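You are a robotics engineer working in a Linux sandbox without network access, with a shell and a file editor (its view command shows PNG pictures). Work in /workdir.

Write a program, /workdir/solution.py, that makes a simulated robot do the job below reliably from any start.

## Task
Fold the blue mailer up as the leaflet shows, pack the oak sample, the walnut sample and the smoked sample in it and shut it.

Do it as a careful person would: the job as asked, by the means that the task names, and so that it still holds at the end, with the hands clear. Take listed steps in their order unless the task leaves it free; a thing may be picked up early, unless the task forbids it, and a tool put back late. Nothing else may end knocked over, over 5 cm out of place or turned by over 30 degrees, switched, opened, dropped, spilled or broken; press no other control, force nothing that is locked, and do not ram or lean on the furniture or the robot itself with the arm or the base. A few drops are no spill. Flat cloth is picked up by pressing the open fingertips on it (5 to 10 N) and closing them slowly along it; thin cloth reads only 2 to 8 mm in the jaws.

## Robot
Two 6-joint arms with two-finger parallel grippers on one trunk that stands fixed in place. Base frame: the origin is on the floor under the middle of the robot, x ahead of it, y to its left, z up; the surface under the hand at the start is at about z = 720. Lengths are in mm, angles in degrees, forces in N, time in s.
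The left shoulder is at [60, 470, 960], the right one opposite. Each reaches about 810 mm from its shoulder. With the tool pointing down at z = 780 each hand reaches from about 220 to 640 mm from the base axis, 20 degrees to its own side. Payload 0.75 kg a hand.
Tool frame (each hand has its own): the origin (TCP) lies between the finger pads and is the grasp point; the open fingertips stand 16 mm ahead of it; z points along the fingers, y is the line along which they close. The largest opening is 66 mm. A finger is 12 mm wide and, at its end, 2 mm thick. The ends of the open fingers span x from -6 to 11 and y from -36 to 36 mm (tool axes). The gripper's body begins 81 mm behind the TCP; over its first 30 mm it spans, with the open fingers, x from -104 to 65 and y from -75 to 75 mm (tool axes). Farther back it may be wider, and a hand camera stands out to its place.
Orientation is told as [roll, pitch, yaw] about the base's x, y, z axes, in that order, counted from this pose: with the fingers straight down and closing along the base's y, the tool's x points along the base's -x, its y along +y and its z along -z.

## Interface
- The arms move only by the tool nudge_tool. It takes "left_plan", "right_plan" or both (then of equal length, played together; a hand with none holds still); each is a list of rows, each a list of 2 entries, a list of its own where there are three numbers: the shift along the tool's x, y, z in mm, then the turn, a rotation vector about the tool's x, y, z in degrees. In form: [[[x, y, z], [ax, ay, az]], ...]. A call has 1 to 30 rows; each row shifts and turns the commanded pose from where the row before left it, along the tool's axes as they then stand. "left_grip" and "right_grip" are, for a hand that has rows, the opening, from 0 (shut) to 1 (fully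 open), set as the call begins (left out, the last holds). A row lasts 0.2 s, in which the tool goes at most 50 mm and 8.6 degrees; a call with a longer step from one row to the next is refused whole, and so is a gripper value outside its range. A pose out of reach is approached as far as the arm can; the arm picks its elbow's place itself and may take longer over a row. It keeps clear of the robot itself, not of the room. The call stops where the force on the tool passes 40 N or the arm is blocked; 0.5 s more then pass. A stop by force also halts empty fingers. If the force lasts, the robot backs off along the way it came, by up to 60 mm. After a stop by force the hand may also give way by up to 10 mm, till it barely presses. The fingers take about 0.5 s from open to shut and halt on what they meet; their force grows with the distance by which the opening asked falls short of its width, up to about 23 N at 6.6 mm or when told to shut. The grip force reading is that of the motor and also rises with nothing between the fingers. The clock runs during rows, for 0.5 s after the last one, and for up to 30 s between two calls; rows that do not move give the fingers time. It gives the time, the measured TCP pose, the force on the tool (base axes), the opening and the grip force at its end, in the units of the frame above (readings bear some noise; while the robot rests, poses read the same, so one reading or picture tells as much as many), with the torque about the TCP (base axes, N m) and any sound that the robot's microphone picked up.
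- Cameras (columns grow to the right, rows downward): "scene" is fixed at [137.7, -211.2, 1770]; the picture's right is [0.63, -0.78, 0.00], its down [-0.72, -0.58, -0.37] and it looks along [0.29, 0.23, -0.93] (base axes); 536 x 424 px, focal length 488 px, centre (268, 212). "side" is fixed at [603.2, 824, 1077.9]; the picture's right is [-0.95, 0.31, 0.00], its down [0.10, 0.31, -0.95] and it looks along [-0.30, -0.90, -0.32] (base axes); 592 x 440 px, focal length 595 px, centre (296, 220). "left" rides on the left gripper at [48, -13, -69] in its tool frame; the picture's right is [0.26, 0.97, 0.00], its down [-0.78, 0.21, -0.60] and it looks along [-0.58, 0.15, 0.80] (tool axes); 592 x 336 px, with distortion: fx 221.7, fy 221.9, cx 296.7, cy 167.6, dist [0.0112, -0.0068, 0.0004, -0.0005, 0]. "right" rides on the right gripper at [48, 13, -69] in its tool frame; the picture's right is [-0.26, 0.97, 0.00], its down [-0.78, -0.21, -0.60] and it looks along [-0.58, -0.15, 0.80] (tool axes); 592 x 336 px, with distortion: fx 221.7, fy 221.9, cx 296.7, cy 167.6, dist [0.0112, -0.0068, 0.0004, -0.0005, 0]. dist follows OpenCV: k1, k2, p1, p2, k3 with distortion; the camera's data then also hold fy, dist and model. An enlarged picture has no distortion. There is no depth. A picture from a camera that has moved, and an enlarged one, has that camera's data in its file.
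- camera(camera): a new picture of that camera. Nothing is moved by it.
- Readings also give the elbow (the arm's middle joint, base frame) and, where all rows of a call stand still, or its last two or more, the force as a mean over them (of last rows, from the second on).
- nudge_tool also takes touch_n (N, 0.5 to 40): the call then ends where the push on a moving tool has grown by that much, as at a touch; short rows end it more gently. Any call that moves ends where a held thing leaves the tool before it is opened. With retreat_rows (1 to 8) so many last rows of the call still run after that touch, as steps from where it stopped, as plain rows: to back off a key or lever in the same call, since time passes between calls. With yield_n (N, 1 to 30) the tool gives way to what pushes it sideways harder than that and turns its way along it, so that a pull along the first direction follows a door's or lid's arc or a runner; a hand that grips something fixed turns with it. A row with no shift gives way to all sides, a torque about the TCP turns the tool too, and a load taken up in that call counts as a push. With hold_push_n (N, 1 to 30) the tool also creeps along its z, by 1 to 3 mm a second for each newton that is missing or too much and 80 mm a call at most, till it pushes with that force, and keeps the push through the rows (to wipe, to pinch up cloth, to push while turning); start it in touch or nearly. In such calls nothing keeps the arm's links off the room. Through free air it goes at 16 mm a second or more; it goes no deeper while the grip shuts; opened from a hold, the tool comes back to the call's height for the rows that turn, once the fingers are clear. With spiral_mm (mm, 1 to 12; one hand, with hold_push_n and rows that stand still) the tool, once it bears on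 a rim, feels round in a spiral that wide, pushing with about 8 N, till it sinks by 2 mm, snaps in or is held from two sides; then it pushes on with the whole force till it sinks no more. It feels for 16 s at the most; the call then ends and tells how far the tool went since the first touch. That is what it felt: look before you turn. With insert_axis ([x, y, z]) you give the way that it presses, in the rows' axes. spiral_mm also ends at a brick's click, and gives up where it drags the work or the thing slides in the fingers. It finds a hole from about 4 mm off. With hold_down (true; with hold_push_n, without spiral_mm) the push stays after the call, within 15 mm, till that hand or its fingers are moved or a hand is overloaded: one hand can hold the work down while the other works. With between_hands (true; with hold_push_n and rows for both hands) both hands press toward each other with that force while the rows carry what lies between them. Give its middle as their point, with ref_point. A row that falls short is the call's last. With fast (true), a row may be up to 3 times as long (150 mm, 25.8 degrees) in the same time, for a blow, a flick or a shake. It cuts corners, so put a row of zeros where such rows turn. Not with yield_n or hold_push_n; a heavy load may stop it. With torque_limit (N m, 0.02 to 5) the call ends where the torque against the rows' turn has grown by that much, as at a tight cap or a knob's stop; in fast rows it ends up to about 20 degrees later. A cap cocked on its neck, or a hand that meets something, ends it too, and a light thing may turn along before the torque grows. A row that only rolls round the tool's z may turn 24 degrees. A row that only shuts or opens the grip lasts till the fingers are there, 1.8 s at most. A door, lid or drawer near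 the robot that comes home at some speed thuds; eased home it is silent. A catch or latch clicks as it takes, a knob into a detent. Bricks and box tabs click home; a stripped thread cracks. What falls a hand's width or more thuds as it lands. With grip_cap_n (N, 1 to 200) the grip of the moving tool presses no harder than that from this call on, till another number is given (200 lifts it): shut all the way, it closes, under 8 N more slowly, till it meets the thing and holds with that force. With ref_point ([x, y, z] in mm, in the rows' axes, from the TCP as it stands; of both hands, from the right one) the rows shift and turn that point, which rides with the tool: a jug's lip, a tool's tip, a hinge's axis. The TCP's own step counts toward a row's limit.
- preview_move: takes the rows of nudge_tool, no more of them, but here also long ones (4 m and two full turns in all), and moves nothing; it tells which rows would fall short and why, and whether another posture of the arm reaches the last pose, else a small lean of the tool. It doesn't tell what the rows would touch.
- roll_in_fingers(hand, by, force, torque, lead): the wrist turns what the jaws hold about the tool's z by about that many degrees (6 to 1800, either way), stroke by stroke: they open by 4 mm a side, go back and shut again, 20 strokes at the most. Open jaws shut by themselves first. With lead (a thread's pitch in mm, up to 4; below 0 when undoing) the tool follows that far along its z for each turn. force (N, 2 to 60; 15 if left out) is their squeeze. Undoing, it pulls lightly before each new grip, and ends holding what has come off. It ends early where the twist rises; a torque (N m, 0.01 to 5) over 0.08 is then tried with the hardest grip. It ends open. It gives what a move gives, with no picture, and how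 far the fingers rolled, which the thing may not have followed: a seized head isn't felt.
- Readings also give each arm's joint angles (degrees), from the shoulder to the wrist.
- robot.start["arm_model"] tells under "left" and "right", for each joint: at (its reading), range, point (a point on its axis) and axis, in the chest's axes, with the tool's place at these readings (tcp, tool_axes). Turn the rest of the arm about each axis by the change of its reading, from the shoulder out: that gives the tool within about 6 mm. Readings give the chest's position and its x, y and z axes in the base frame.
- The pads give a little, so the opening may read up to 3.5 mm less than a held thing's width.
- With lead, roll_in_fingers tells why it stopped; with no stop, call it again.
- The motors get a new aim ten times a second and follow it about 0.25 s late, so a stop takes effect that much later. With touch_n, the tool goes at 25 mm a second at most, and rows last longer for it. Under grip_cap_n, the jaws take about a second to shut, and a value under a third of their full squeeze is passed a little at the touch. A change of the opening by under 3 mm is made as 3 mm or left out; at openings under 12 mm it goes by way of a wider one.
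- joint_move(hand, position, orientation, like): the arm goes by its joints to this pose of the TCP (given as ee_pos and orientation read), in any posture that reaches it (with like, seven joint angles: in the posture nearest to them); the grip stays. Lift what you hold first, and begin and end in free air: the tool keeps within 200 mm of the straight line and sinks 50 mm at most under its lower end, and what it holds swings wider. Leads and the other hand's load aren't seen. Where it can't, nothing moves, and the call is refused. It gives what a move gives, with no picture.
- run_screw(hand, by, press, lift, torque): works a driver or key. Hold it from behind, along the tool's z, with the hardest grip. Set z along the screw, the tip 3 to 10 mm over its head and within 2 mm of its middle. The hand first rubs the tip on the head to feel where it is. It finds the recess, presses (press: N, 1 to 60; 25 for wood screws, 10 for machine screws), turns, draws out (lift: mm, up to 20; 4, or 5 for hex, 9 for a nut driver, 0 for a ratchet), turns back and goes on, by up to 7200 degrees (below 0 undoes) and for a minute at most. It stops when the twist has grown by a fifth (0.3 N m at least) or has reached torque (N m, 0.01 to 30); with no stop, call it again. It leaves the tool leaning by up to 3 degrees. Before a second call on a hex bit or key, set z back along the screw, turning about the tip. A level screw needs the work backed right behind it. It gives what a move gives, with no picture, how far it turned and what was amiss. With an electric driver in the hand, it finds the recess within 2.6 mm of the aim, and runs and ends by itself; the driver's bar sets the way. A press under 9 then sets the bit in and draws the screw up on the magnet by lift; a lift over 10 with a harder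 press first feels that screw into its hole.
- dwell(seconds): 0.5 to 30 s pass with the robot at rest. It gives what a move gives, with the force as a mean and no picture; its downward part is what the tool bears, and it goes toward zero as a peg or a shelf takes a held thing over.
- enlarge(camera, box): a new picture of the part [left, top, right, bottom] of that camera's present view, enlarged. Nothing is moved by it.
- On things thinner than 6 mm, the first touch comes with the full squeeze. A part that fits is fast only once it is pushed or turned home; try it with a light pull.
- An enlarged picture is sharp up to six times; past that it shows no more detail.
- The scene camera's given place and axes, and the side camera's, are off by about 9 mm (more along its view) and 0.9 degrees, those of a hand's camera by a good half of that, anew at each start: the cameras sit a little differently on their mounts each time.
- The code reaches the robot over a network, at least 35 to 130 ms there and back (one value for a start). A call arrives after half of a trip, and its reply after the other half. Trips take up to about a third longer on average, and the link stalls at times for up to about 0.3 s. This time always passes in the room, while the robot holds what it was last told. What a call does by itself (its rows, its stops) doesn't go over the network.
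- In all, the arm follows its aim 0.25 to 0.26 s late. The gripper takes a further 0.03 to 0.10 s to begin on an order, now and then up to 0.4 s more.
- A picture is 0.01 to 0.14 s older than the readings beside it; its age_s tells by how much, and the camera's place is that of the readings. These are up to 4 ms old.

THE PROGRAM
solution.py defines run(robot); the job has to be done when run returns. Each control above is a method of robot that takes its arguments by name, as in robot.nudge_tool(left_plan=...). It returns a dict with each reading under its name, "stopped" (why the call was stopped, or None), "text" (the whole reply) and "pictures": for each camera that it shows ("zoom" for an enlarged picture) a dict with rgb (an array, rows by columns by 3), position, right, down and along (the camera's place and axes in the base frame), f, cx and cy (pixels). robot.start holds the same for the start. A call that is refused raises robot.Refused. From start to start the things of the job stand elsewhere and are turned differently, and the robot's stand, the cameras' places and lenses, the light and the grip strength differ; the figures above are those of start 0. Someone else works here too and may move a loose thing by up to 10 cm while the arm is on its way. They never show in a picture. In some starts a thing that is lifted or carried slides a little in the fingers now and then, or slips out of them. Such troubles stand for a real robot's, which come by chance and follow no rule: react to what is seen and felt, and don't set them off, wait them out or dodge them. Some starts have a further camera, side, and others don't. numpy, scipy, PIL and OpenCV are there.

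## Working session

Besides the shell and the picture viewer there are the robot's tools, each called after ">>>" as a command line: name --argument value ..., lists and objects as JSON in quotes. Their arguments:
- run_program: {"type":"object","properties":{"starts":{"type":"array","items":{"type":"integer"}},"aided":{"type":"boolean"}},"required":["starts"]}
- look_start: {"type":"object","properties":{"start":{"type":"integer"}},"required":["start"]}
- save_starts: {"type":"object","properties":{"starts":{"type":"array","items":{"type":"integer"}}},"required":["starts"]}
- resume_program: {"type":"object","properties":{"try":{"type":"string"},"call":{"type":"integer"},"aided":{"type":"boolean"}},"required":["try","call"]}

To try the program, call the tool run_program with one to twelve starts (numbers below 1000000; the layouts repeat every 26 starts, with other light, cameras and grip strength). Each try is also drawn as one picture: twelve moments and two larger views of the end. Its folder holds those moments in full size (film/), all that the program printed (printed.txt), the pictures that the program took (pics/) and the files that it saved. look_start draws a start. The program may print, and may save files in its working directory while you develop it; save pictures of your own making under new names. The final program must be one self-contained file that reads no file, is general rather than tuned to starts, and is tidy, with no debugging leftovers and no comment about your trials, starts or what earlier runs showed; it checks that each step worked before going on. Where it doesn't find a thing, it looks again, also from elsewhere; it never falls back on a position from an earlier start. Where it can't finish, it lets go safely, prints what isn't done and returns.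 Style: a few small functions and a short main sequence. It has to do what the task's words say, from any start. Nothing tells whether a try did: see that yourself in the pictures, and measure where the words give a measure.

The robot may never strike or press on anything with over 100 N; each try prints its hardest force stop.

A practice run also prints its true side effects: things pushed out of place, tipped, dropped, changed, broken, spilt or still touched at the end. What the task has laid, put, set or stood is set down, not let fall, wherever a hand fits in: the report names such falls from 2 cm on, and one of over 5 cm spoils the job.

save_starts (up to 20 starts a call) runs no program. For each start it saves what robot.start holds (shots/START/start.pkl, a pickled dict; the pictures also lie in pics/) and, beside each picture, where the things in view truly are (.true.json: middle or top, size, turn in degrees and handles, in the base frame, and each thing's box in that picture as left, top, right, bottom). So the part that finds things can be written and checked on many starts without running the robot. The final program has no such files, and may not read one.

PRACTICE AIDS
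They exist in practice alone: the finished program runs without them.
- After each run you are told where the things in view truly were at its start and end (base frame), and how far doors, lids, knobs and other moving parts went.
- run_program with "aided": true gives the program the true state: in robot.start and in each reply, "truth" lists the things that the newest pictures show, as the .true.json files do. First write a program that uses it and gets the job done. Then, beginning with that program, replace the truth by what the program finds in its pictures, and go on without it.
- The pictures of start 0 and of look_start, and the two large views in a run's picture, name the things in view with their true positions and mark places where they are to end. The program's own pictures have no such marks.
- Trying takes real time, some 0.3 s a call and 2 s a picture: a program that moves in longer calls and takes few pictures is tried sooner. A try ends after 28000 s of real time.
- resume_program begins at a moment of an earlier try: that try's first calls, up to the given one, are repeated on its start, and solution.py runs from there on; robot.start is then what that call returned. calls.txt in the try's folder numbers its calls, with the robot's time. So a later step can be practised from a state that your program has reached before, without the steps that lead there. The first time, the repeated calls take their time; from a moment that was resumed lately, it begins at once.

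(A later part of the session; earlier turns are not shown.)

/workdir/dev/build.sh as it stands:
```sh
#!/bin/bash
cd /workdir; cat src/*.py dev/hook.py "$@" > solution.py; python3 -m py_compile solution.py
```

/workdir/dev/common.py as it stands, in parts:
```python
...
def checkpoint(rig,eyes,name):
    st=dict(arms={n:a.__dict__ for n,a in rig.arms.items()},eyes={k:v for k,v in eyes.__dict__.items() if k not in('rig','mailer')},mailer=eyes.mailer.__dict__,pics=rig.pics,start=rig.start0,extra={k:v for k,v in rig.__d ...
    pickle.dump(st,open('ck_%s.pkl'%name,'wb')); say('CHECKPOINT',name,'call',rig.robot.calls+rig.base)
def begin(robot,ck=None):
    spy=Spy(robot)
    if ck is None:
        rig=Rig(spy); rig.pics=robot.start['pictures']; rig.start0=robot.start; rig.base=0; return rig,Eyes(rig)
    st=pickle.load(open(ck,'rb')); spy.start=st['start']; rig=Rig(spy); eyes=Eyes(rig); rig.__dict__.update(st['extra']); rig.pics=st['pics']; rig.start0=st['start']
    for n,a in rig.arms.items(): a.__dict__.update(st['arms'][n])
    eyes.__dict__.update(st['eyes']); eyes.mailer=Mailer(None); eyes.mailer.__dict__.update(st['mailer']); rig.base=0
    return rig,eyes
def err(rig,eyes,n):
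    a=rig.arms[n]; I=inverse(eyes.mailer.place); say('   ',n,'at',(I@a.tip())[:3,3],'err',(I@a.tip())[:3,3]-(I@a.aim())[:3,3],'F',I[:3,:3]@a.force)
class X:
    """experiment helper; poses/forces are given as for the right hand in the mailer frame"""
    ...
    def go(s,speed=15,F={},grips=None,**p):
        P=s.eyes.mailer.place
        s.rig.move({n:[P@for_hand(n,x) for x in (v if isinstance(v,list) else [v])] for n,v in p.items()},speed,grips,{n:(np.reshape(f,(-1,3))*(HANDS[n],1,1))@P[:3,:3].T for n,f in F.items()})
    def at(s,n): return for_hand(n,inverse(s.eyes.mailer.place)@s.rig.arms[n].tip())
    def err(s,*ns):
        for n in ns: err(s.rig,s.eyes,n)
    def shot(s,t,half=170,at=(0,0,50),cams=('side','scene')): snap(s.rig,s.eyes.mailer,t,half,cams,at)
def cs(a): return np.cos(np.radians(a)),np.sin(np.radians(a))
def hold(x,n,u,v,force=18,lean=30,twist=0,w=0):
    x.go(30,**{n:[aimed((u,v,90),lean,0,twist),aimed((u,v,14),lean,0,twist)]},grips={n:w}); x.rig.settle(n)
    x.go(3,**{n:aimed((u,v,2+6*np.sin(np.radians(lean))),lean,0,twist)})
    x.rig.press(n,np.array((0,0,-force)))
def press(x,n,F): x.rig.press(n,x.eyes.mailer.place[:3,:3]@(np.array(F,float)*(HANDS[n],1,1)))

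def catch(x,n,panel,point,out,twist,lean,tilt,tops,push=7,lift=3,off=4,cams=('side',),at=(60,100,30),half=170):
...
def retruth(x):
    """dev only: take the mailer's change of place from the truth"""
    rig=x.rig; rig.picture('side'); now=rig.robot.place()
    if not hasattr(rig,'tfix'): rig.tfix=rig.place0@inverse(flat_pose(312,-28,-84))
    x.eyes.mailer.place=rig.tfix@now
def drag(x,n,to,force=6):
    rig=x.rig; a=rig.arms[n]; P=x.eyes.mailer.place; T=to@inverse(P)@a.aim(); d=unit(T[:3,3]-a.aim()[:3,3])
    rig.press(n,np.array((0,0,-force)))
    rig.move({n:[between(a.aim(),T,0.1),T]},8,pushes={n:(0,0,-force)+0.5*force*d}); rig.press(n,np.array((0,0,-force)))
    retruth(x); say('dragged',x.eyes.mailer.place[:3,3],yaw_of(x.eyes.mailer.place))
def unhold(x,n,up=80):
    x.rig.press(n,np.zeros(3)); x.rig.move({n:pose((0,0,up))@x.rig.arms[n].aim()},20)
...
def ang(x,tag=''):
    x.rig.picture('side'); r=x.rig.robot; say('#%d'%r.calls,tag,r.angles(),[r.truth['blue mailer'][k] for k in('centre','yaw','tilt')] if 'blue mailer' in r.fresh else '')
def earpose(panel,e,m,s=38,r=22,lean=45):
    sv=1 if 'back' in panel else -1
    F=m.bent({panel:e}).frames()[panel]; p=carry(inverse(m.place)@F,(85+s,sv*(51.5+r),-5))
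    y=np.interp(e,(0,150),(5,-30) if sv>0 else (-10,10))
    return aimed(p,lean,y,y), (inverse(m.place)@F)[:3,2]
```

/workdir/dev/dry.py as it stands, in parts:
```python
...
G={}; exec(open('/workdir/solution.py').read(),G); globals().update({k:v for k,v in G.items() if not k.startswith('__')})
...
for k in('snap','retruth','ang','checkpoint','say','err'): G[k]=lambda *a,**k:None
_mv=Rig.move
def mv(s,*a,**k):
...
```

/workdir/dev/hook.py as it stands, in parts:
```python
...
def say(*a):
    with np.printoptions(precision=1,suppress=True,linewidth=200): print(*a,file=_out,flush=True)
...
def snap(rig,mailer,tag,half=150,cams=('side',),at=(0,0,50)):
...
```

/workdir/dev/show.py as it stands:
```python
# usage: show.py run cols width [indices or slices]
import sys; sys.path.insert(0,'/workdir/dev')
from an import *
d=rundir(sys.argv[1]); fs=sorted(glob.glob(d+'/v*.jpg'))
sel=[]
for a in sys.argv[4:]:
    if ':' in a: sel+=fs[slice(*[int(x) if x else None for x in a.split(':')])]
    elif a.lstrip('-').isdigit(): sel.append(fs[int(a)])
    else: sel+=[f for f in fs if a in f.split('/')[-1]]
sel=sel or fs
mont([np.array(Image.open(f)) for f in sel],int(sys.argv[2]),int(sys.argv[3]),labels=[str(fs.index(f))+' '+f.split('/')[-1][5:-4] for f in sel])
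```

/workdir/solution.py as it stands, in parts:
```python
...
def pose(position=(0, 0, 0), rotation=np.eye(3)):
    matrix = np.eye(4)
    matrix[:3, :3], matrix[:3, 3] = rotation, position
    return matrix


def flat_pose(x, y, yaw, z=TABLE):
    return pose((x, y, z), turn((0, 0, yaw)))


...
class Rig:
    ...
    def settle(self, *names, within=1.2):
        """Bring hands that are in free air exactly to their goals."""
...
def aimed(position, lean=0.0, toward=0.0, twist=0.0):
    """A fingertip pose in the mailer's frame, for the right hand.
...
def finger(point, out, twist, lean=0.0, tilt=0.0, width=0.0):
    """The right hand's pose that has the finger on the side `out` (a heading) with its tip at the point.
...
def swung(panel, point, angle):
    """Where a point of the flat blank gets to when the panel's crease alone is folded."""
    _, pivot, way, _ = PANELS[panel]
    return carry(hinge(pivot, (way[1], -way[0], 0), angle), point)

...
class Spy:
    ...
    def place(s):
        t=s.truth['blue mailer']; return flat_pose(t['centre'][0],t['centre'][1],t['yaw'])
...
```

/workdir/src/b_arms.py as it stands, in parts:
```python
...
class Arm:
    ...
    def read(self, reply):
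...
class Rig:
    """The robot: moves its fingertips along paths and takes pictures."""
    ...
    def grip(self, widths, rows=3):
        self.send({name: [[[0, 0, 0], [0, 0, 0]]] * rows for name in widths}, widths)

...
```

View /workdir/dev/a.png

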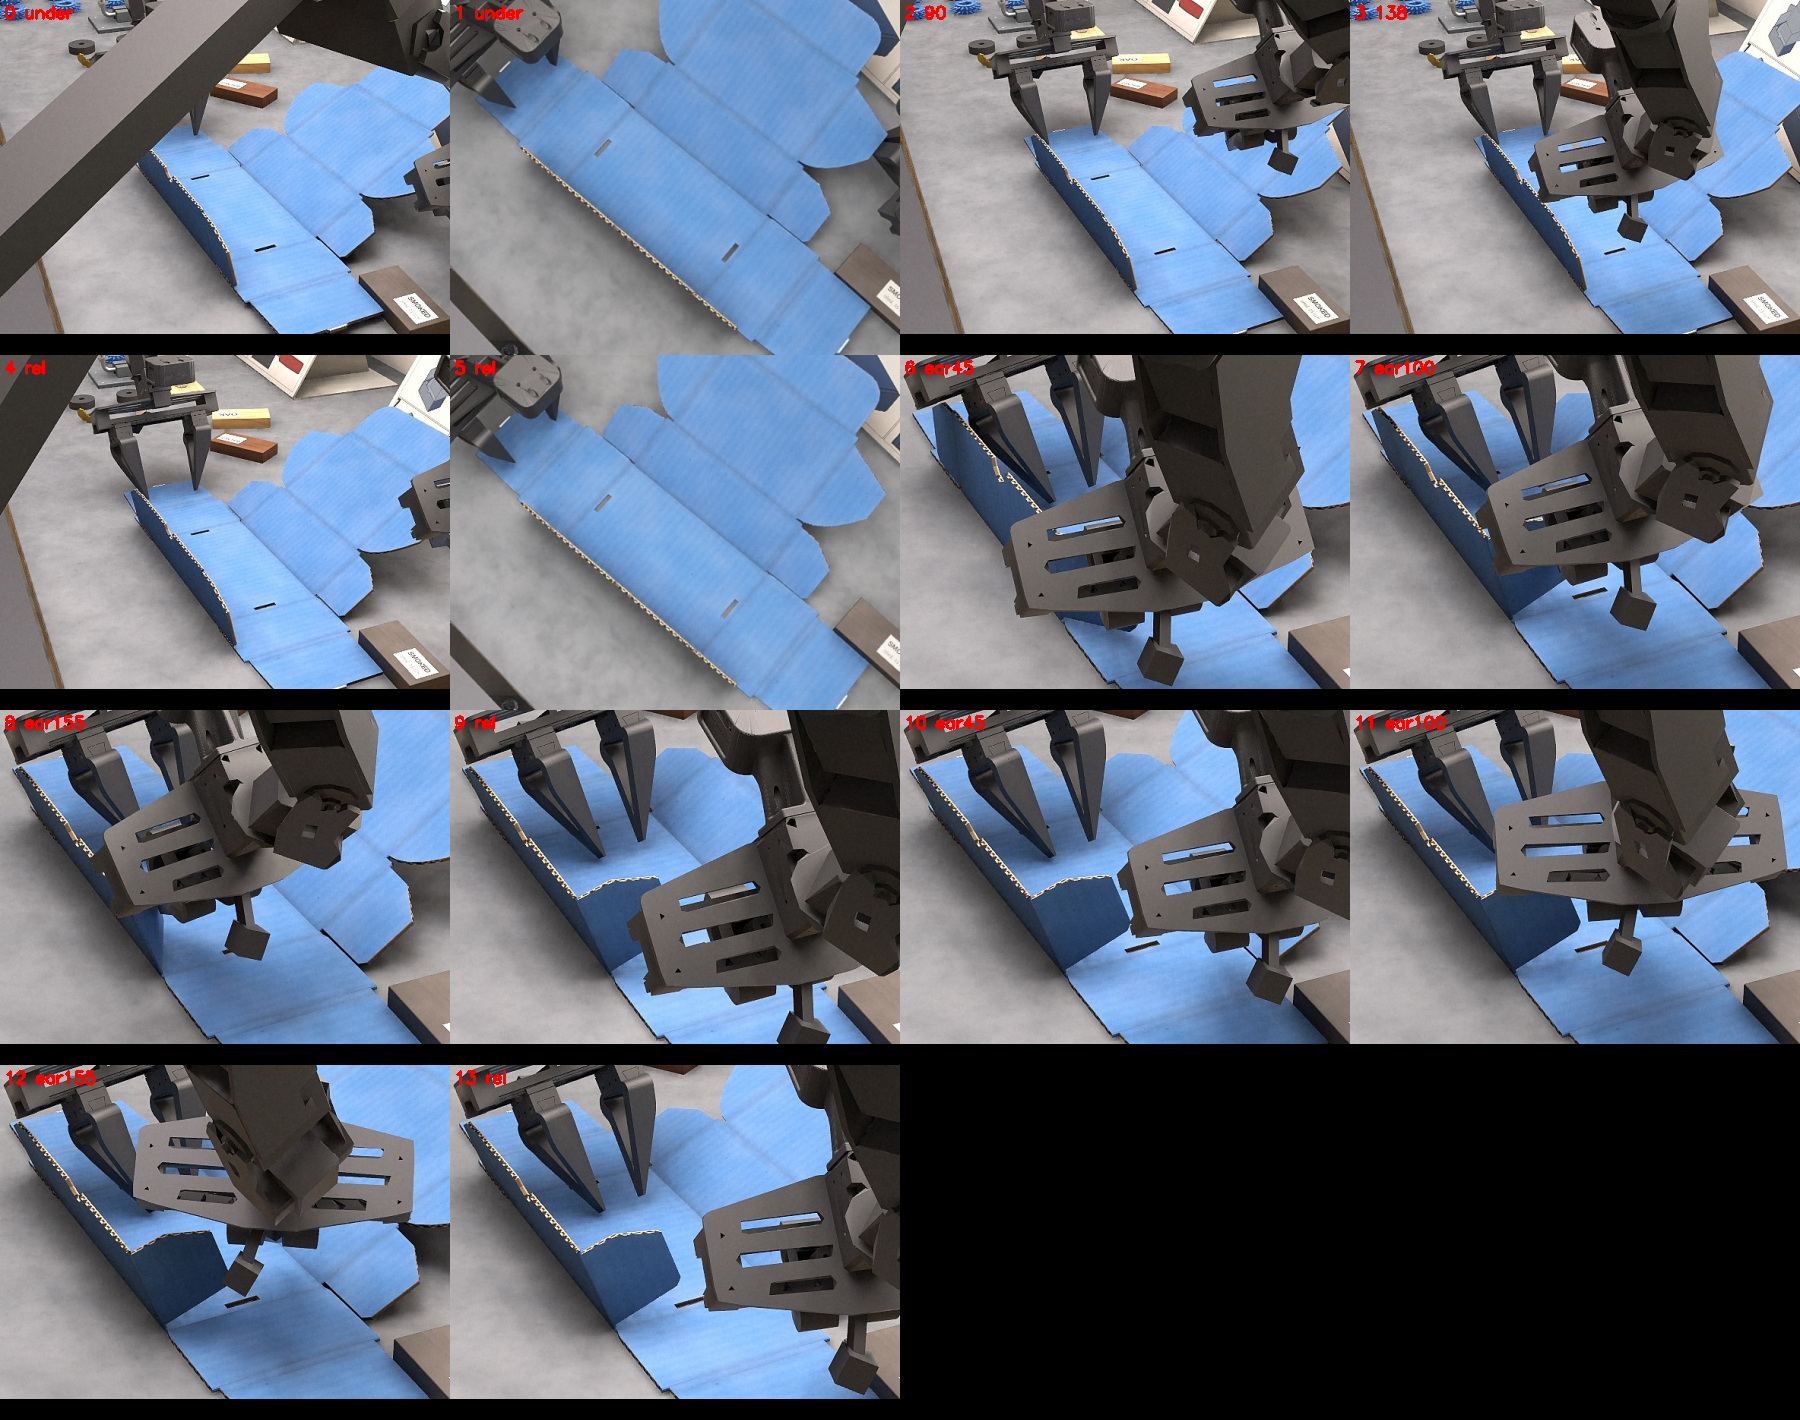

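```bash
cd /workdir
cat >> dev/common.py <<'EOF'
def sweep(x,n,g,F,a0,a1,speed=10,step=12):
    A=np.linspace(a0,a1,int(abs(a1-a0)/step)+2)[1:]
    x.go(speed,**{n:[g(a) for a in A]},F={n:[F(a) if F else (0,0,0) for a in A]})
def hold2(x,n,p,force,w,z0=100):
    up=lambda z: pose((0,0,z))@p
    x.go(30,**{n:[up(z0),up(9)]},grips={n:w}); x.rig.settle(n); x.go(3,**{n:p}); press(x,n,(0,0,-force)); retruth(x)
def ear(x,n,which,r=16):
    m=x.eyes.mailer; panel='right %s ear'%which; g=lambda e: earpose(panel,e,m,r=r)[0]; F=lambda e: 1.5*earpose(panel,e,m)[1]
    x.go(30,**{n:[aimed((200,0,100),45),pose((60,0,15))@g(-28)]},grips={n:0}); x.go(10,**{n:g(-28)})
    sweep(x,n,g,F,-28,90,6); ang(x,'ear90'); sweep(x,n,g,F,90,153,6); x.rig.robot.dwell(seconds=5); ang(x,'held')
    sweep(x,n,g,None,153,70); x.go(15,**{n:pose((70,0,20))@g(70)}); ang(x,'rel')
EOF
cat > dev/e14.py <<'EOF'
@safe
def run(robot):
    rig,eyes=begin(robot,'/workdir/runs/009_start25/ck_cal.pkl'); x=X(rig,eyes); rig.place0=eyes.mailer.place.copy()
    for a in rig.arms.values(): a.push=np.zeros(3)
    hold(x,'left',-15,-20,12,w=60)
    f,P=catch(x,'right','back',(92,200.8),71,-19,10,20,(40,),push=4,lift=1.2,cams=())
    x.go(6,right=[f(swung('back',P,a)) for a in(30,20,15)],F={'right':[(0,-3,0),(0,-2,0),(0,0,0)]})
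    x.go(6,right=[f(swung('back',P+(5,15,0),a)) for a in(15,1)]); ang(x,'rel')
    x.go(4,right=[f(swung('back',P+(-2,-7,0),1))])
    g=lambda a: f(swung('back',P+(-2,-7-min(a,60)/6,0),a))
    sweep(x,'right',g,lambda a:(0,-2*cs(a)[1],1.2*cs(a)[0]),1,92); rig.robot.dwell(seconds=5); ang(x,'held')
    sweep(x,'right',g,None,92,35); x.go(20,right=[pose((70,0,10))@g(35),pose((100,-100,40))@g(35)]); ang(x,'rel')
    drag(x,'left',flat_pose(400,10,-90)); unhold(x,'left',30); retruth(x)
    hold2(x,'left',aimed((0,18,5),30),18,50,30)
    f,P=catch(x,'right','front',(28,-112.8),-90,0,10,20,(40,),push=9,lift=3.5,cams=())
    x.go(4,right=[f(swung('front',P,a)) for a in(25,15)],F={'right':[(0,4,0),(0,0,0)]})
    x.go(4,right=[f(swung('front',P+(0,-10,0),a)) for a in(15,2)]); ang(x,'rel')
    unhold(x,'left',20); hold2(x,'left',aimed((45,30,5.5),35),12,0,20)
    P=np.array((45,-112.8,0.3)); g=lambda a: finger(swung('front',P+(0,4+min(a,60)/6,-1),a),-90,0,10,20,50)
    x.go(8,right=finger(P+(0,-8,3),-90,0,10,20,50),grips={'right':50})
    sweep(x,'right',g,lambda a:(0,3*cs(a)[1],3*cs(a)[0]),0,145); rig.robot.dwell(seconds=6); ang(x,'held')
    sweep(x,'right',g,None,145,62); x.go(20,right=pose((30,0,70))@g(62)); ang(x,'rel')
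    unhold(x,'left',90); hold2(x,'left',aimed((185,0,5),30),14,60)
    checkpoint(rig,eyes,'a')
    g=lambda a: finger(swung('back',(102,178,-1),a),90,0,10,25,50)
    x.go(30,right=[aimed((200,0,130),25),pose((70,0,0))@g(38)],grips={'right':50}); x.go(10,right=g(38)); x.shot('under',cams=('side',))
    sweep(x,'right',g,lambda a:(0,-1.5*cs(a)[1],1.5*cs(a)[0]),38,138,15); rig.robot.dwell(seconds=6); x.err('right'); x.shot('138',cams=('side',))
    sweep(x,'right',g,None,138,68,15); x.go(20,right=pose((80,0,0))@g(68)); x.shot('rel')
    unhold(x,'left',100); retruth(x); hold2(x,'left',aimed((40,8,6),35,-15,-5),12,30)
    checkpoint(rig,eyes,'b')
    eyes.mailer.folds.update(front=80,back=80)
    ear(x,'right','front'); ear(x,'right','back'); x.shot('ears',120,(70,0,40))
    unhold(x,'left',100); x.go(30,left=aimed((200,0,100),45)); hold2(x,'right',aimed((30,5,6),25,-15,-5),12,20)
    checkpoint(rig,eyes,'c')
    ear(x,'left','front'); ear(x,'left','back'); x.shot('ears',120,(0,0,40))
    checkpoint(rig,eyes,'d')
EOF
dev/build.sh dev/common.py dev/e14.py; time python3 dev/dry.py
```

```text
L784[sweep(x,'right',g,lambda a:(0,-2*cs(a)[1],1.2] hands 1 D405/f+
L785[sweep(x,'right',g,None,92,35); x.go(20,right=] hands 2 D405/f+
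L788[f,P=catch(x,'right','front',(28,-112.8),-90,0] beam -25 rightrail; hands 17 D405/f-
L788[f,P=catch(x,'right','front',(28,-112.8),-90,0] q5 12 right; beam -22 rightrail; hands 18 f-/f-
L788[f,P=catch(x,'right','front',(28,-112.8),-90,0] q5 12 right; beam -17 rightrail; hands 18 f-/f-
L788[f,P=catch(x,'right','front',(28,-112.8),-90,0] q5 13 right; beam -29 rightrail; hands 4 D405/rail
L789[x.go(4,right=[f(swung('front',P,a)) for a in(] beam -29 rightrail; hands 5 D405/rail
L790[x.go(4,right=[f(swung('front',P+(0,-10,0),a))] q5 12 right; beam -30 rightrail; hands 18 D405/rail
L791[unhold(x,'left',20); hold2(x,'left',aimed((45] hands 20 f-/f-
L791[unhold(x,'left',20); hold2(x,'left',aimed((45] hands 19 f-/f-
L793[x.go(8,right=finger(P+(0,-8,3),-90,0,10,20,50] q5 9 right; beam -19 rightrail
L794[sweep(x,'right',g,lambda a:(0,3*cs(a)[1],3*cs] q5 10 right; beam -30 rightrail; hands 4 D405/D405
L795[sweep(x,'right',g,None,145,62); x.go(20,right] beam -3 rightrail; hands 6 D405/D405
L795[sweep(x,'right',g,None,145,62); x.go(20,right] beam -1 rightrail
L802[unhold(x,'left',100); retruth(x); hold2(x,'le] q5 7 left
L802[unhold(x,'left',100); retruth(x); hold2(x,'le] q5 7 left
L802[unhold(x,'left',100); retruth(x); hold2(x,'le] q5 7 left
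L805[ear(x,'right','front'); ear(x,'right','back')] beam -4 rightrail
L805[ear(x,'right','front'); ear(x,'right','back')] beam -9 rightrail
L805[ear(x,'right','front'); ear(x,'right','back')] beam -5 rightrail
L806[unhold(x,'left',100); x.go(30,left=aimed((200] q5 7 left
L806[unhold(x,'left',100); x.go(30,left=aimed((200] q5 7 left
L808[ear(x,'left','front'); ear(x,'left','back'); ] the left hand cannot reach [223. 142. 748.]
TROUBLE the left hand cannot reach [223. 142. 748.]
dry done
real	0m1.879s
user	0m1.939s
sys	0m0.065s
```

```bash
cd /workdir; python3 - <<'EOF'
s=open('/workdir/dev/dry.py').read()
s=s.replace("_mv=Rig.move","""if 'drag' in G:
    _dr=G['drag']
    def dr(x,n,to,**k): _dr(x,n,to,**k); x.eyes.mailer.place=pose((-10,-8,0))@to
    G['drag']=dr
_mv=Rig.move""")
open('/workdir/dev/dry.py','w').write(s)
s=open('/workdir/dev/e14.py').read()
s=s.replace("""    g=lambda a: f(swung('back',P+(-2,-7-min(a,60)/6,0),a))
    sweep(x,'right',g,lambda a:(0,-2*cs(a)[1],1.2*cs(a)[0]),1,92);""","""    g=lambda a: finger(swung('back',P+(-2+min(a,60)/6,-7-min(a,60)/6,0),a),71,-19,10,20+a/10,66)
    sweep(x,'right',g,lambda a:(0,-2*cs(a)[1],1.2*cs(a)[0]),1,92);""").replace("hold(x,'left',-15,-20,12,w=60)","hold(x,'left',0,-20,12,w=60)")
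open('/workdir/dev/e14.py','w').write(s)
EOF
dev/build.sh dev/common.py dev/e14.py; time python3 dev/dry.py
```

```text
L784[sweep(x,'right',g,lambda a:(0,-2*cs(a)[1],1.2] hands 23 D405/f+
L785[sweep(x,'right',g,None,92,35); x.go(20,right=] hands 23 D405/f+
L788[f,P=catch(x,'right','front',(28,-112.8),-90,0] hands 19 f-/f-
L788[f,P=catch(x,'right','front',(28,-112.8),-90,0] hands 18 f-/f-
L788[f,P=catch(x,'right','front',(28,-112.8),-90,0] hands 18 f-/f-
L788[f,P=catch(x,'right','front',(28,-112.8),-90,0] hands 4 D405/rail
L789[x.go(4,right=[f(swung('front',P,a)) for a in(] hands 5 D405/rail
L790[x.go(4,right=[f(swung('front',P+(0,-10,0),a))] hands 18 D405/rail
L791[unhold(x,'left',20); hold2(x,'left',aimed((45] hands 20 f-/f-
L791[unhold(x,'left',20); hold2(x,'left',aimed((45] hands 19 f-/f-
L794[sweep(x,'right',g,lambda a:(0,3*cs(a)[1],3*cs] hands 4 D405/D405
L795[sweep(x,'right',g,None,145,62); x.go(20,right] hands 6 D405/D405
L808[ear(x,'left','front'); ear(x,'left','back'); ] hands 25 D405/D405
L808[ear(x,'left','front'); ear(x,'left','back'); ] hands 21 D405/D405
L808[ear(x,'left','front'); ear(x,'left','back'); ] hands 23 D405/D405
dry done
real	0m2.180s
user	0m2.302s
sys	0m0.044s
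```

```bash
cd /workdir; python3 - <<'EOF'
s=open('/workdir/dev/e14.py').read()
s=s.replace("aimed((0,18,5),30),18,50,30","aimed((0,20,5.5),38),18,44,30").replace("-90,0,10,20,(40,),push=9","-90,0,10,24,(33,),push=9")
s=s.replace("swung('front',P+(0,4+min(a,60)/6,-1),a),-90,0,10,20,50)","swung('front',P+(0,4+min(a,60)/6,-1),a),-90,0,10,24+min(a,60)/6,50)").replace("finger(P+(0,-8,3),-90,0,10,20,50)","finger(P+(0,-8,3),-90,0,10,24,50)")
s=s.replace("aimed((30,5,6),25,-15,-5),12,20","aimed((40,8,6),35,-15,-5),12,30")
open('/workdir/dev/e14.py','w').write(s)
EOF
dev/build.sh dev/common.py dev/e14.py; time python3 dev/dry.py
```

```text
L784[sweep(x,'right',g,lambda a:(0,-2*cs(a)[1],1.2] hands 23 D405/f+
L785[sweep(x,'right',g,None,92,35); x.go(20,right=] hands 23 D405/f+
L788[f,P=catch(x,'right','front',(28,-112.8),-90,0] hands 26 D405/rail
L788[f,P=catch(x,'right','front',(28,-112.8),-90,0] hands 27 D405/rail
L788[f,P=catch(x,'right','front',(28,-112.8),-90,0] hands 27 D405/rail
L788[f,P=catch(x,'right','front',(28,-112.8),-90,0] hands 12 D405/rail
L789[x.go(4,right=[f(swung('front',P,a)) for a in(] hands 14 D405/rail
L790[x.go(4,right=[f(swung('front',P+(0,-10,0),a))] hands 23 D405/rail
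L793[x.go(8,right=finger(P+(0,-8,3),-90,0,10,24,50] q5 13 right
L794[sweep(x,'right',g,lambda a:(0,3*cs(a)[1],3*cs] q5 13 right
dry done
real	0m2.053s
user	0m2.189s
sys	0m0.056s
```

>>> resume_program --try "009_start25" --call 70 --aided true

```text
start 25: the program ran to its end; ended at 264 s after 120 calls; force stops 1, the hardest at 42 N; side effects: none; picture: runs/026_start25/film.png
truly, at the start (base frame, mm): blue mailer middle [312.0, -28.0, 721.0], turned -84.0 degrees; oak sample middle [549.0, 376.0, 728.0], turned 162.0 degrees; blue mailer inside top [316.0, -27.0, 723.0], turned -84.0 degrees; walnut sample middle [514.0, 273.0, 728.0], turned 127.0 degrees; smoked sample middle [447.0, -216.0, 728.0], turned -90.0 degrees; blue mailer right outer wall middle [324.0, -146.0, 721.0], turned to -0.0 degrees (shut 90.0, open 0.0); blue mailer back wall middle [393.0, -19.0, 721.0], turned to -0.0 degrees (shut 90.0, open 0.0); blue mailer right back ear middle [403.0, -126.0, 721.0], turned to 0.0 degrees (shut 90.0, open 0.0); blue mailer right wall top middle [327.0, -180.0, 721.0], turned to -0.0 degrees (shut 90.0, open 0.0); blue mailer front wall middle [230.0, -36.0, 721.0], turned to 0.0 degrees (shut 90.0, open 0.0); blue mailer right front ear middle [242.0, -143.0, 721.0], turned to -0.0 degrees (shut 90.0, open 0.0); blue mailer right inner wall middle [330.0, -212.0, 721.0], turned to -0.0 degrees (shut 90.0, open 0.0); blue mailer lid middle [473.0, -11.0, 721.0], turned to -0.0 degrees (shut 90.0, open 0.0); blue mailer right lid wing middle [483.0, -110.0, 721.0], turned to 0.0 degrees (shut 90.0, open 0.0); blue mailer left inner wall middle [293.0, 157.0, 721.0], turned to -0.0 degrees (shut 90.0, open 0.0); blue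 mailer left back ear middle [381.0, 87.0, 721.0], turned to 0.0 degrees (shut 90.0, open 0.0)
truly, at the end (base frame, mm): blue mailer middle [378.0, -13.0, 721.0], turned -85.0 degrees; oak sample middle [549.0, 376.0, 728.0], turned 162.0 degrees; blue mailer inside top [382.0, -12.0, 723.0], turned -85.0 degrees; walnut sample middle [514.0, 273.0, 728.0], turned 127.0 degrees; smoked sample middle [470.0, -215.0, 728.0], turned -90.0 degrees; blue mailer right back ear middle [430.0, -94.0, 758.0], turned to 87.6 degrees (shut 90.0, open 0.0); blue mailer back wall middle [443.0, -7.0, 749.0], turned to 62.7 degrees (shut 90.0, open 0.0); blue mailer right front ear middle [357.0, -97.0, 750.0], turned to 97.5 degrees (shut 90.0, open 0.0); blue mailer front wall middle [326.0, -18.0, 752.0], turned to 90.3 degrees (shut 90.0, open 0.0); blue mailer right outer wall middle [389.0, -131.0, 722.0], turned to 0.8 degrees (shut 90.0, open 0.0); blue mailer lid middle [479.0, -3.0, 820.0], turned to 0.5 degrees (shut 90.0, open 0.0); blue mailer right lid wing middle [486.0, -102.0, 822.0], turned to 8.5 degrees (shut 90.0, open 0.0); blue mailer left inner wall middle [360.0, 172.0, 722.0], turned to 0.2 degrees (shut 90.0, open 0.0); blue mailer right wall top middle [392.0, -165.0, 722.0], turned to 0.2 degrees (shut 90.0, open 0.0); blue mailer left wall top middle [363.0, 139.0, 722.0], turned to -0.2 degrees (shut 90.0, open 0.0); blue mailer left lid wing middle [470.0, 96.0, 820.0], turned to -1.3 degrees (shut 90.0, open 0.0)
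truly, parts that move: blue mailer right outer wall turns from 90 (shut) to 0 (open) degrees: -0 at the start, -0 to 1.8 on the way, 0.8 at the end; blue mailer back wall turns from 90 (shut) to 0 (open) degrees: -0 at the start, -0 to 82.9 on the way, 62.7 at the end; blue mailer right back ear turns from 90 (shut) to 0 (open) degrees: 0 at the start, 0 to 150 on the way, 87.6 at the end; blue mailer right wall top turns from 90 (shut) to 0 (open) degrees: -0 at the start, -0 to 0.2 on the way, 0.2 at the end; blue mailer front wall turns from 90 (shut) to 0 (open) degrees: 0 at the start, 0 to 134.6 on the way, 90.3 at the end; blue mailer right front ear turns from 90 (shut) to 0 (open) degrees: -0 at the start, -0.8 to 153.3 on the way, 97.5 at the end; blue mailer right inner wall turns from 90 (shut) to 0 (open) degrees: -0 at the start, -0 to 0.2 on the way, 0.2 at the end; blue mailer lid turns from 90 (shut) to 0 (open) degrees: -0 at the start, -0.5 to 8.6 on the way, 0.5 at the end
TROUBLE stopped in row 2 (right hand): the force on the tool passed its limit at 42 N (the readings are from
```

```bash
cd /workdir; cat runs/026_start25/log.txt | cut -c1-220; python3 dev/show.py 026 4 450
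```

```text
landed [-0.5  4.9  1.2]
butted [-1.4  0.6  1.5] 0.0863284631361791
    left at [  1.4 -18.    6.7] err [1.5 2.  1.7] F [-7.4 -2.  21.8]
    right at [ 74.8 172.9   9.8] err [-1.4  0.7  1.7] F [-0.4 10.2 -2.4]
    right at [ 65.3 119.8  94.1] err [-10.9 -18.3 -10.2] F [-5.8 12.2 -4.1]
#12 lift40 bw=3.4 lid=-0.5 rlw=0.8 box [[311.0, -29.0, 721.0], -85.0, 0]
#15 rel bw=3.4 lid=-0.5 rlw=0.8 [[311.0, -29.0, 721.0], -85.0, 0]
#19 held bw=82.9 lid=8.6 rlw=20.4 [[311.0, -29.0, 721.0], -85.0, 0]
#22 rel bw=42.2 rlw=8.5 [[311.0, -30.0, 721.0], -85.0, 0]
dragged [383.2  -2.7 720. ] -89.95784833594944
landed [-0.5 -1.   0.6]
butted [-2.   1.1  0.8] -1.1190911687421166
    left at [ 0.  23.5  6.8] err [1.  3.5 1.3] F [-1.2 -1.  28.6]
    right at [ 20.1 -79.7   9.4] err [-2.4  1.   1. ] F [ 11.4 -17.8   9.8]
    right at [ 20.6 -70.7  41.1] err [-2.   0.7 -0.9] F [  0.1 -11.   -4.2]
#42 lift33 bw=37.4 fw=31.2 box [[379.0, -5.0, 721.0], -90.0, 0]
#45 rel bw=37.4 fw=9.5 [[379.0, -5.0, 721.0], -90.0, 0]
#60 held bw=38.8 fw=134.6 lfe=-0.7 rfe=-0.7 [[387.0, -7.0, 721.0], -85.0, 0]
#63 rel bw=38.8 fw=78.5 lfe=-0.8 rfe=-0.8 [[387.0, -7.0, 721.0], -85.0, 0]
CHECKPOINT a call 70
#73 under bw=40.0 lfe=-0.8 liw=0.4 lwt=-0.4 rlw=8.5 box [[386.0, -8.0, 722.0], -85.0, 0]
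    right at [ 97.8 -65.8  94.2] err [ 1.2 -0.8 -0.6] F [-5.   8.9 -3.4]
#76 138 lfe=-0.8 liw=0.5 lwt=-0.5 lid=4.9 rfe=-0.8 rlw=12.6 box [[385.0, -8.0, 722.0], -86.0, 0]
#80 rel lfe=-0.8 liw=0.5 lwt=-0.5 rlw=8.6 box [[385.0, -8.0, 721.0], -86.0, 0]
CHECKPOINT b call 87
#91 ear90 bw=74.4 fw=77.5 lfe=-0.7 rfe=95.5 [[386.0, -9.0, 721.0], -85.0, 0]
#94 held bw=74.4 fw=70.0 lfe=-0.7 lid=1.2 rfe=153.3 [[386.0, -9.0, 721.0], -85.0, 0]
#97 rel bw=74.4 fw=70.0 lfe=-0.7 rfe=89.6 [[386.0, -9.0, 721.0], -85.0, 0]
#101 ear90 bw=74.4 fw=70.0 lfe=-0.7 rbe=93.6 rfe=89.6 rlw=8.5 [[386.0, -9.0, 721.0], -85.0, 0]
#104 held bw=66.8 fw=70.0 lfe=-0.7 rbe=150.0 rfe=89.6 rlw=8.5 [[386.0, -9.0, 721.0], -85.0, 0]
#107 rel bw=66.8 fw=70.0 lfe=-0.7 rbe=87.4 rfe=89.6 [[386.0, -9.0, 721.0], -85.0, 0]
#109 ears bw=66.8 fw=70.0 lfe=-0.7 rbe=87.4 rfe=89.6 box [[386.0, -9.0, 721.0], -85.0, 0]
   #120 stops so far: 1, the hardest at 42 N stopped in row 2 (right hand): the force on the tool passed its limit at 42 N (the readings are from after the stop); the commanded pose is now the measured one
TROUBLE stopped in row 2 (right hand): the force on the tool passed its limit at 42 N (the readings are from after the stop); the commanded pose is now the measured one
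```

View /workdir/dev/a.png

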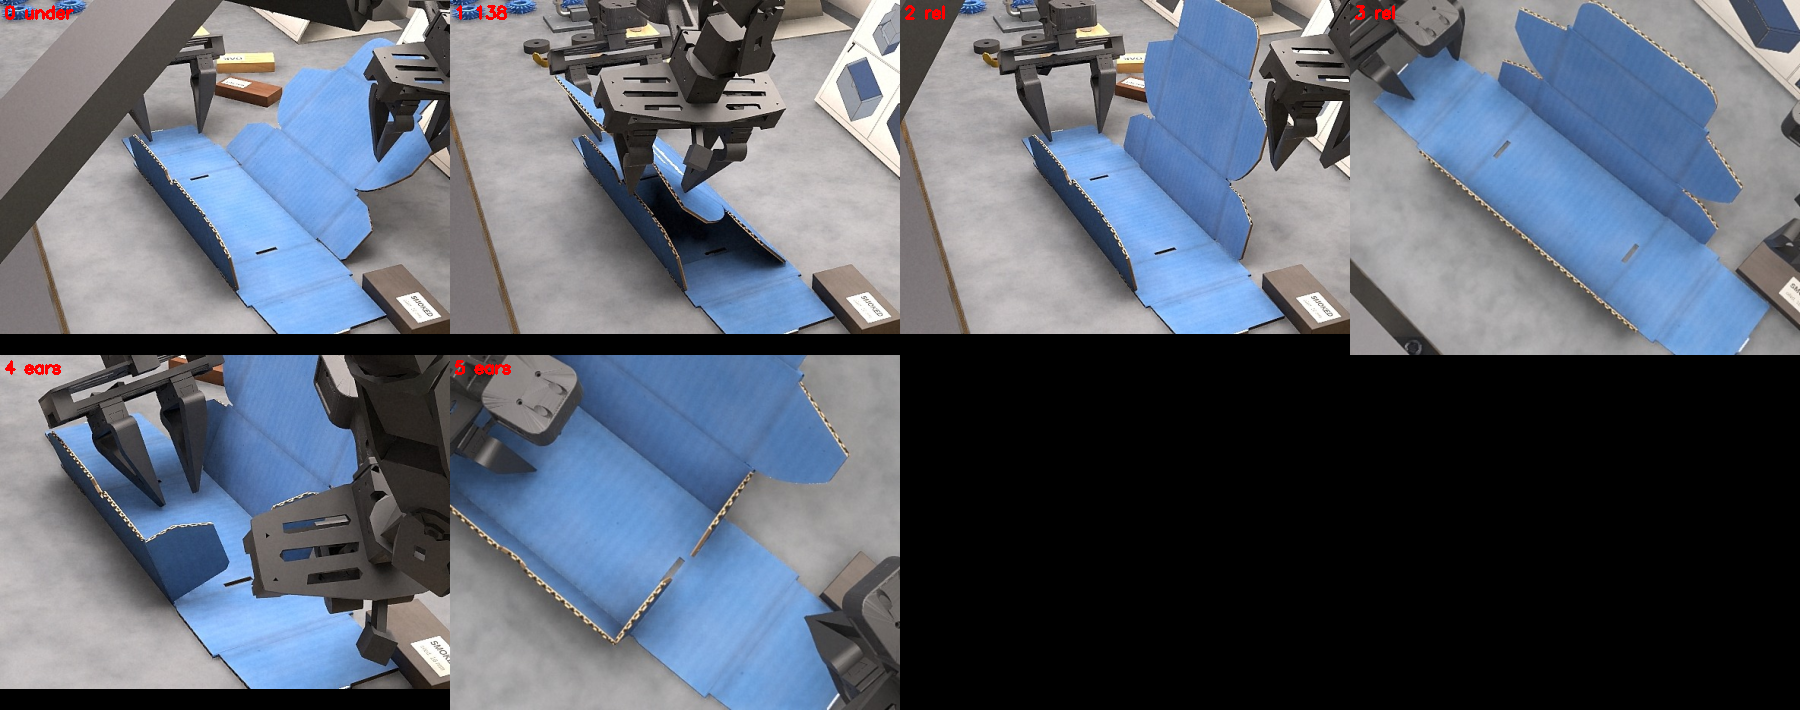

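```bash
cd /workdir
python3 - <<'EOF'
s=open('/workdir/dev/common.py').read()
s=s.replace("pickle.dump(st,open('ck_%s.pkl'%name,'wb')); say('CHECKPOINT',name,'call',rig.robot.calls+rig.base)","st['calls']=rig.robot.calls; pickle.dump(st,open('ck_%s.pkl'%(name or rig.robot.calls),'wb'))\n    if name: say('CHECKPOINT',name,'call',rig.robot.calls)")
s=s.replace("def begin(robot,ck=None):","def begin(robot,ck=None,calls=None):").replace("rig.base=0\n    return rig,eyes","spy.calls=calls or st.get('calls',0)\n    return rig,eyes")
s=s.replace("snap(s.rig,s.eyes.mailer,t,half,cams,at)","snap(s.rig,s.eyes.mailer,t,half,cams,at); checkpoint(s.rig,s.eyes,None)")
s=s.replace("if 'blue mailer' in r.fresh else '')\n","if 'blue mailer' in r.fresh else ''); checkpoint(x.rig,x.eyes,None)\n")
s+='''
def holdin(x,n,u=35,v=0,force=15,w=30):
    p=aimed((u,v,4.5),18,-25,-180); x.go(30,**{n:[aimed((170,-20,130),18,-25,-90),pose((0,0,100))@p]},grips={n:w}); hold2(x,n,p,force,w)
def tap(x,n,sv):
    g=lambda u,v: aimed((u,sv*v,42),52)
    x.go(20,**{n:[g(140,20),g(140,95),g(70,92)]},grips={n:0}); x.go(6,**{n:g(70,59)},F={n:(0,-sv*1.5,0)}); ang(x,'tapped')
    x.go(10,**{n:[g(70,85),g(140,85)]},F={n:(0,0,0)}); ang(x,'rel')
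def raise_side(x,n,v=-20):
    rig=x.rig; x.go(30,**{n:aimed((220,v,100),15,0,-90)})
    f,P=catch(x,n,'right outer',(215,v),0,-90,15,0,(30,),push=5,lift=1.5,cams=())
    x.go(5,**{n:[f(swung('right outer',P,a)) for a in(20,12)]},F={n:[(-3,0,0),(0,0,0)]})
    x.go(5,**{n:[f(swung('right outer',P+(12,0,0),a)) for a in(12,1)]}); ang(x,'rel')
    g=lambda a: finger(swung('right outer',P+(-5-min(a,60)/5,0,-1),a),0,-90,15,a/5,66)
    x.go(4,**{n:g(1)}); sweep(x,n,g,lambda a:(-1.5*cs(a)[1],0,1.2*cs(a)[0]),1,92); rig.robot.dwell(seconds=4); x.shot('up',130,(70,0,60))
    sweep(x,n,g,None,92,42); x.go(20,**{n:pose((30,0,60))@g(42)}); ang(x,'rel')
def roll_side(x,n,v=-8):
    rig=x.rig
    g=lambda u,z,lean,w: finger((u,v,z),180,-90,-lean,20,w)
    pl=lambda a: swung('right outer',(198,v,-4),a)[::2]
    x.go(20,**{n:[g(230,140,20,66),g(215,70,20,66)]},grips={n:66})
    x.go(8,**{n:[g(*pl(a),20,66) for a in(35,50,65,80,90)]},F={n:(-1,0,0)})
    arc=lambda p,d=47: (85-d*cs(p)[1]+4*cs(p)[0],63+d*cs(p)[0]+4*cs(p)[1])
    x.go(6,**{n:[g(*arc(p),18,66) for p in(15,30,45)]},F={n:(-2,0,-1)}); x.shot('p45',110,(70,0,60))
    x.go(6,**{n:[g(*arc(p),12,60) for p in(60,75,90)]},F={n:(-1,0,-3)},grips={n:60}); x.shot('p90',110,(70,0,60))
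    x.go(4,**{n:[g(42,48,5,50),g(42,35,0,50)]},F={n:(0,0,-3)},grips={n:50}); x.shot('p120',110,(70,0,60))
    for w,z in((38,26),(26,20),(14,18)):
        x.go(4,**{n:g(91-w,z,0,w)},F={n:(0,0,-1)},grips={n:w}); rig.grip({n:w},2); x.err(n); x.shot('w%d'%w,110,(70,0,60),('side',))
    x.go(4,**{n:g(85,18,0,0)},F={n:(0,0,0)},grips={n:0}); rig.grip({n:0},5); say('width',rig.arms[n].width); x.shot('shut',110,(70,0,60),('side',))
    rig.grip({n:30},3); x.go(10,**{n:g(70,90,0,30)}); x.shot('done',110,(70,0,60))
'''
open('/workdir/dev/common.py','w').write(s)
EOF
cat > dev/e15.py <<'EOF'
@safe
def run(robot):
    rig,eyes=begin(robot,'/workdir/runs/026_start25/ck_b.pkl',157); x=X(rig,eyes)
    unhold(x,'left',100); holdin(x,'left')
    eyes.mailer.folds.update(front=80,back=76)
    ear(x,'right','front'); ear(x,'right','back'); tap(x,'right',1); tap(x,'right',-1)
    raise_side(x,'right'); roll_side(x,'right')
EOF
dev/build.sh dev/common.py dev/e15.py; time python3 dev/dry.py
```

```text
L810[raise_side(x,'right'); roll_side(x,'right')] hands 25 cam/f+
L810[raise_side(x,'right'); roll_side(x,'right')] q5 11 right
L810[raise_side(x,'right'); roll_side(x,'right')] hands 21 cam/f+
L810[raise_side(x,'right'); roll_side(x,'right')] hands -2 cam/rail
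L810[raise_side(x,'right'); roll_side(x,'right')] hands -1 cam/rail
L810[raise_side(x,'right'); roll_side(x,'right')] hands 0 cam/rail
L810[raise_side(x,'right'); roll_side(x,'right')] hands 2 cam/rail
L810[raise_side(x,'right'); roll_side(x,'right')] hands 4 cam/rail
L810[raise_side(x,'right'); roll_side(x,'right')] hands 6 cam/rail
L810[raise_side(x,'right'); roll_side(x,'right')] hands 9 cam/rail
L810[raise_side(x,'right'); roll_side(x,'right')] hands 10 cam/rail
L810[raise_side(x,'right'); roll_side(x,'right')] hands 10 cam/rail
L810[raise_side(x,'right'); roll_side(x,'right')] hands 10 cam/rail
L810[raise_side(x,'right'); roll_side(x,'right')] hands 11 cam/rail
dry done
real	0m1.933s
user	0m1.890s
sys	0m0.101s
```

```bash
cd /workdir; python3 - <<'EOF'
s=open('/workdir/dev/common.py').read()
s=s.replace("def holdin(x,n,u=35,v=0,force=15,w=30)","def holdin(x,n,u=18,v=0,force=15,w=30)")
a=s.index("    x.go(20,**{n:[g(230,140,20,66)"); b=s.index("    for w,z in((38,26)")
s=s[:a]+'''    x.go(20,**{n:[g(230,140,20,50),g(225,65,25,50)]},grips={n:50})
    x.go(8,**{n:[g(*pl(a),30,50) for a in(32,50,65,80,90)]},F={n:(-1,0,0)})
    arc=lambda p,d=38: (85-d*cs(p)[1]+4*cs(p)[0],63+d*cs(p)[0]+4*cs(p)[1])
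    x.go(6,**{n:[g(*arc(p),30,50) for p in(15,30,45)]},F={n:(-2,0,-1)}); x.shot('p45',110,(70,0,60))
    x.go(6,**{n:[g(*arc(p),30,50) for p in(60,75,90,100)]},F={n:(-1,0,-3)}); x.shot('p100',110,(70,0,60))
    o='left' if n=='right' else 'right'; unhold(x,o,10); x.go(20,**{o:[pose((20,0,80))@x.at(o),pose((150,0,110))@x.at(o)]}); x.shot('free',110,(70,0,60))
    x.go(4,**{n:[g(43,48,15,50),g(42,35,0,50)]},F={n:(0,0,-3)}); x.shot('p120',110,(70,0,60))
'''+s[b:]
s=s.replace("pl=lambda a: swung('right outer',(198,v,-4),a)[::2]","pl=lambda a: swung('right outer',(190,v,-4),a)[::2]")
s=s.replace("0,-90,15,a/5,66)","0,-90,15+a/6,a/5,66)")
open('/workdir/dev/common.py','w').write(s)
EOF
dev/build.sh dev/common.py dev/e15.py; time python3 dev/dry.py
```

```text
L811[raise_side(x,'right'); roll_side(x,'right')] hands 21 cam/f+
L811[raise_side(x,'right'); roll_side(x,'right')] hands 27 cam/f+
L811[raise_side(x,'right'); roll_side(x,'right')] q5 13 right
L811[raise_side(x,'right'); roll_side(x,'right')] q5 10 right; hands 19 cam/f+
L811[raise_side(x,'right'); roll_side(x,'right')] hands 19 cam/f+
L811[raise_side(x,'right'); roll_side(x,'right')] hands 19 cam/f+
L811[raise_side(x,'right'); roll_side(x,'right')] hands 22 cam/f+
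L811[raise_side(x,'right'); roll_side(x,'right')] q5 10 right
dry done
real	0m1.760s
user	0m1.880s
sys	0m0.060s
```

>>> resume_program --try "026_start25" --call 157 --aided true

```text
start 25: the program ran to its end; ended at 350 s after 87 calls; force stops 0; side effects: post box right side is still touched; post box right inner is still touched; picture: runs/027_start25/film.png
truly, at the start (base frame, mm): blue mailer middle [312.0, -28.0, 721.0], turned -84.0 degrees; oak sample middle [549.0, 376.0, 728.0], turned 162.0 degrees; blue mailer inside top [316.0, -27.0, 723.0], turned -84.0 degrees; walnut sample middle [514.0, 273.0, 728.0], turned 127.0 degrees; smoked sample middle [447.0, -216.0, 728.0], turned -90.0 degrees; blue mailer right outer wall middle [324.0, -146.0, 721.0], turned to -0.0 degrees (shut 90.0, open 0.0); blue mailer back wall middle [393.0, -19.0, 721.0], turned to -0.0 degrees (shut 90.0, open 0.0); blue mailer right back ear middle [403.0, -126.0, 721.0], turned to 0.0 degrees (shut 90.0, open 0.0); blue mailer right wall top middle [327.0, -180.0, 721.0], turned to -0.0 degrees (shut 90.0, open 0.0); blue mailer front wall middle [230.0, -36.0, 721.0], turned to 0.0 degrees (shut 90.0, open 0.0); blue mailer right front ear middle [242.0, -143.0, 721.0], turned to -0.0 degrees (shut 90.0, open 0.0); blue mailer right inner wall middle [330.0, -212.0, 721.0], turned to -0.0 degrees (shut 90.0, open 0.0); blue mailer lid middle [473.0, -11.0, 721.0], turned to -0.0 degrees (shut 90.0, open 0.0); blue mailer right lid wing middle [483.0, -110.0, 721.0], turned to 0.0 degrees (shut 90.0, open 0.0); blue mailer left inner wall middle [293.0, 157.0, 721.0], turned to -0.0 degrees (shut 90.0, open 0.0); blue mailer left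 back ear middle [381.0, 87.0, 721.0], turned to 0.0 degrees (shut 90.0, open 0.0)
truly, at the end (base frame, mm): blue mailer middle [392.0, -9.0, 721.0], turned -85.0 degrees; oak sample middle [549.0, 376.0, 728.0], turned 162.0 degrees; blue mailer inside top [396.0, -9.0, 723.0], turned -85.0 degrees; walnut sample middle [514.0, 273.0, 728.0], turned 127.0 degrees; smoked sample middle [478.0, -214.0, 728.0], turned -91.0 degrees; blue mailer right inner wall middle [400.0, -87.0, 757.0], turned to 114.0 degrees (shut 90.0, open 0.0); blue mailer right outer wall middle [401.0, -97.0, 752.0], turned to 89.8 degrees (shut 90.0, open 0.0); blue mailer right front ear middle [365.0, -97.0, 755.0], turned to 89.4 degrees (shut 90.0, open 0.0); blue mailer right wall top middle [401.0, -94.0, 784.0], turned to 57.5 degrees (shut 90.0, open 0.0); blue mailer right back ear middle [443.0, -90.0, 757.0], turned to 89.6 degrees (shut 90.0, open 0.0); blue mailer front wall middle [335.0, -15.0, 751.0], turned to 78.2 degrees (shut 90.0, open 0.0); blue mailer back wall middle [456.0, -3.0, 750.0], turned to 66.6 degrees (shut 90.0, open 0.0); blue mailer right lid wing middle [492.0, -98.0, 825.0], turned to 15.9 degrees (shut 90.0, open 0.0); blue mailer left inner wall middle [375.0, 176.0, 722.0], turned to 0.1 degrees (shut 90.0, open 0.0); blue mailer left lid wing middle [479.0, 99.0, 823.0], turned to -0.0 degrees (shut 90.0, open 0.0); blue mailer left wall top middle [378.0, 143.0, 722.0], turned to -0.2 degrees (shut 90.0, open 0.0)
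truly, parts that move: blue mailer right outer wall turns from 90 (shut) to 0 (open) degrees: -0 at the start, -0 to 94.6 on the way, 89.8 at the end; blue mailer back wall turns from 90 (shut) to 0 (open) degrees: -0 at the start, -0 to 82.9 on the way, 66.6 at the end; blue mailer right back ear turns from 90 (shut) to 0 (open) degrees: 0 at the start, 0 to 150.3 on the way, 89.6 at the end; blue mailer right wall top turns from 90 (shut) to 0 (open) degrees: -0 at the start, -0 to 67.6 on the way, 57.5 at the end; blue mailer front wall turns from 90 (shut) to 0 (open) degrees: 0 at the start, 0 to 134.6 on the way, 78.2 at the end; blue mailer right front ear turns from 90 (shut) to 0 (open) degrees: -0 at the start, -0.8 to 155 on the way, 89.4 at the end; blue mailer right inner wall turns from 90 (shut) to 0 (open) degrees: -0 at the start, -0.7 to 114 on the way, 114 at the end; blue mailer lid turns from 90 (shut) to 0 (open) degrees: -0 at the start, -3.2 to 8.6 on the way, -1.6 at the end
TROUBLE stopped in row 2 (right hand): the held thing left the tool; the commanded pose is now the measured
```

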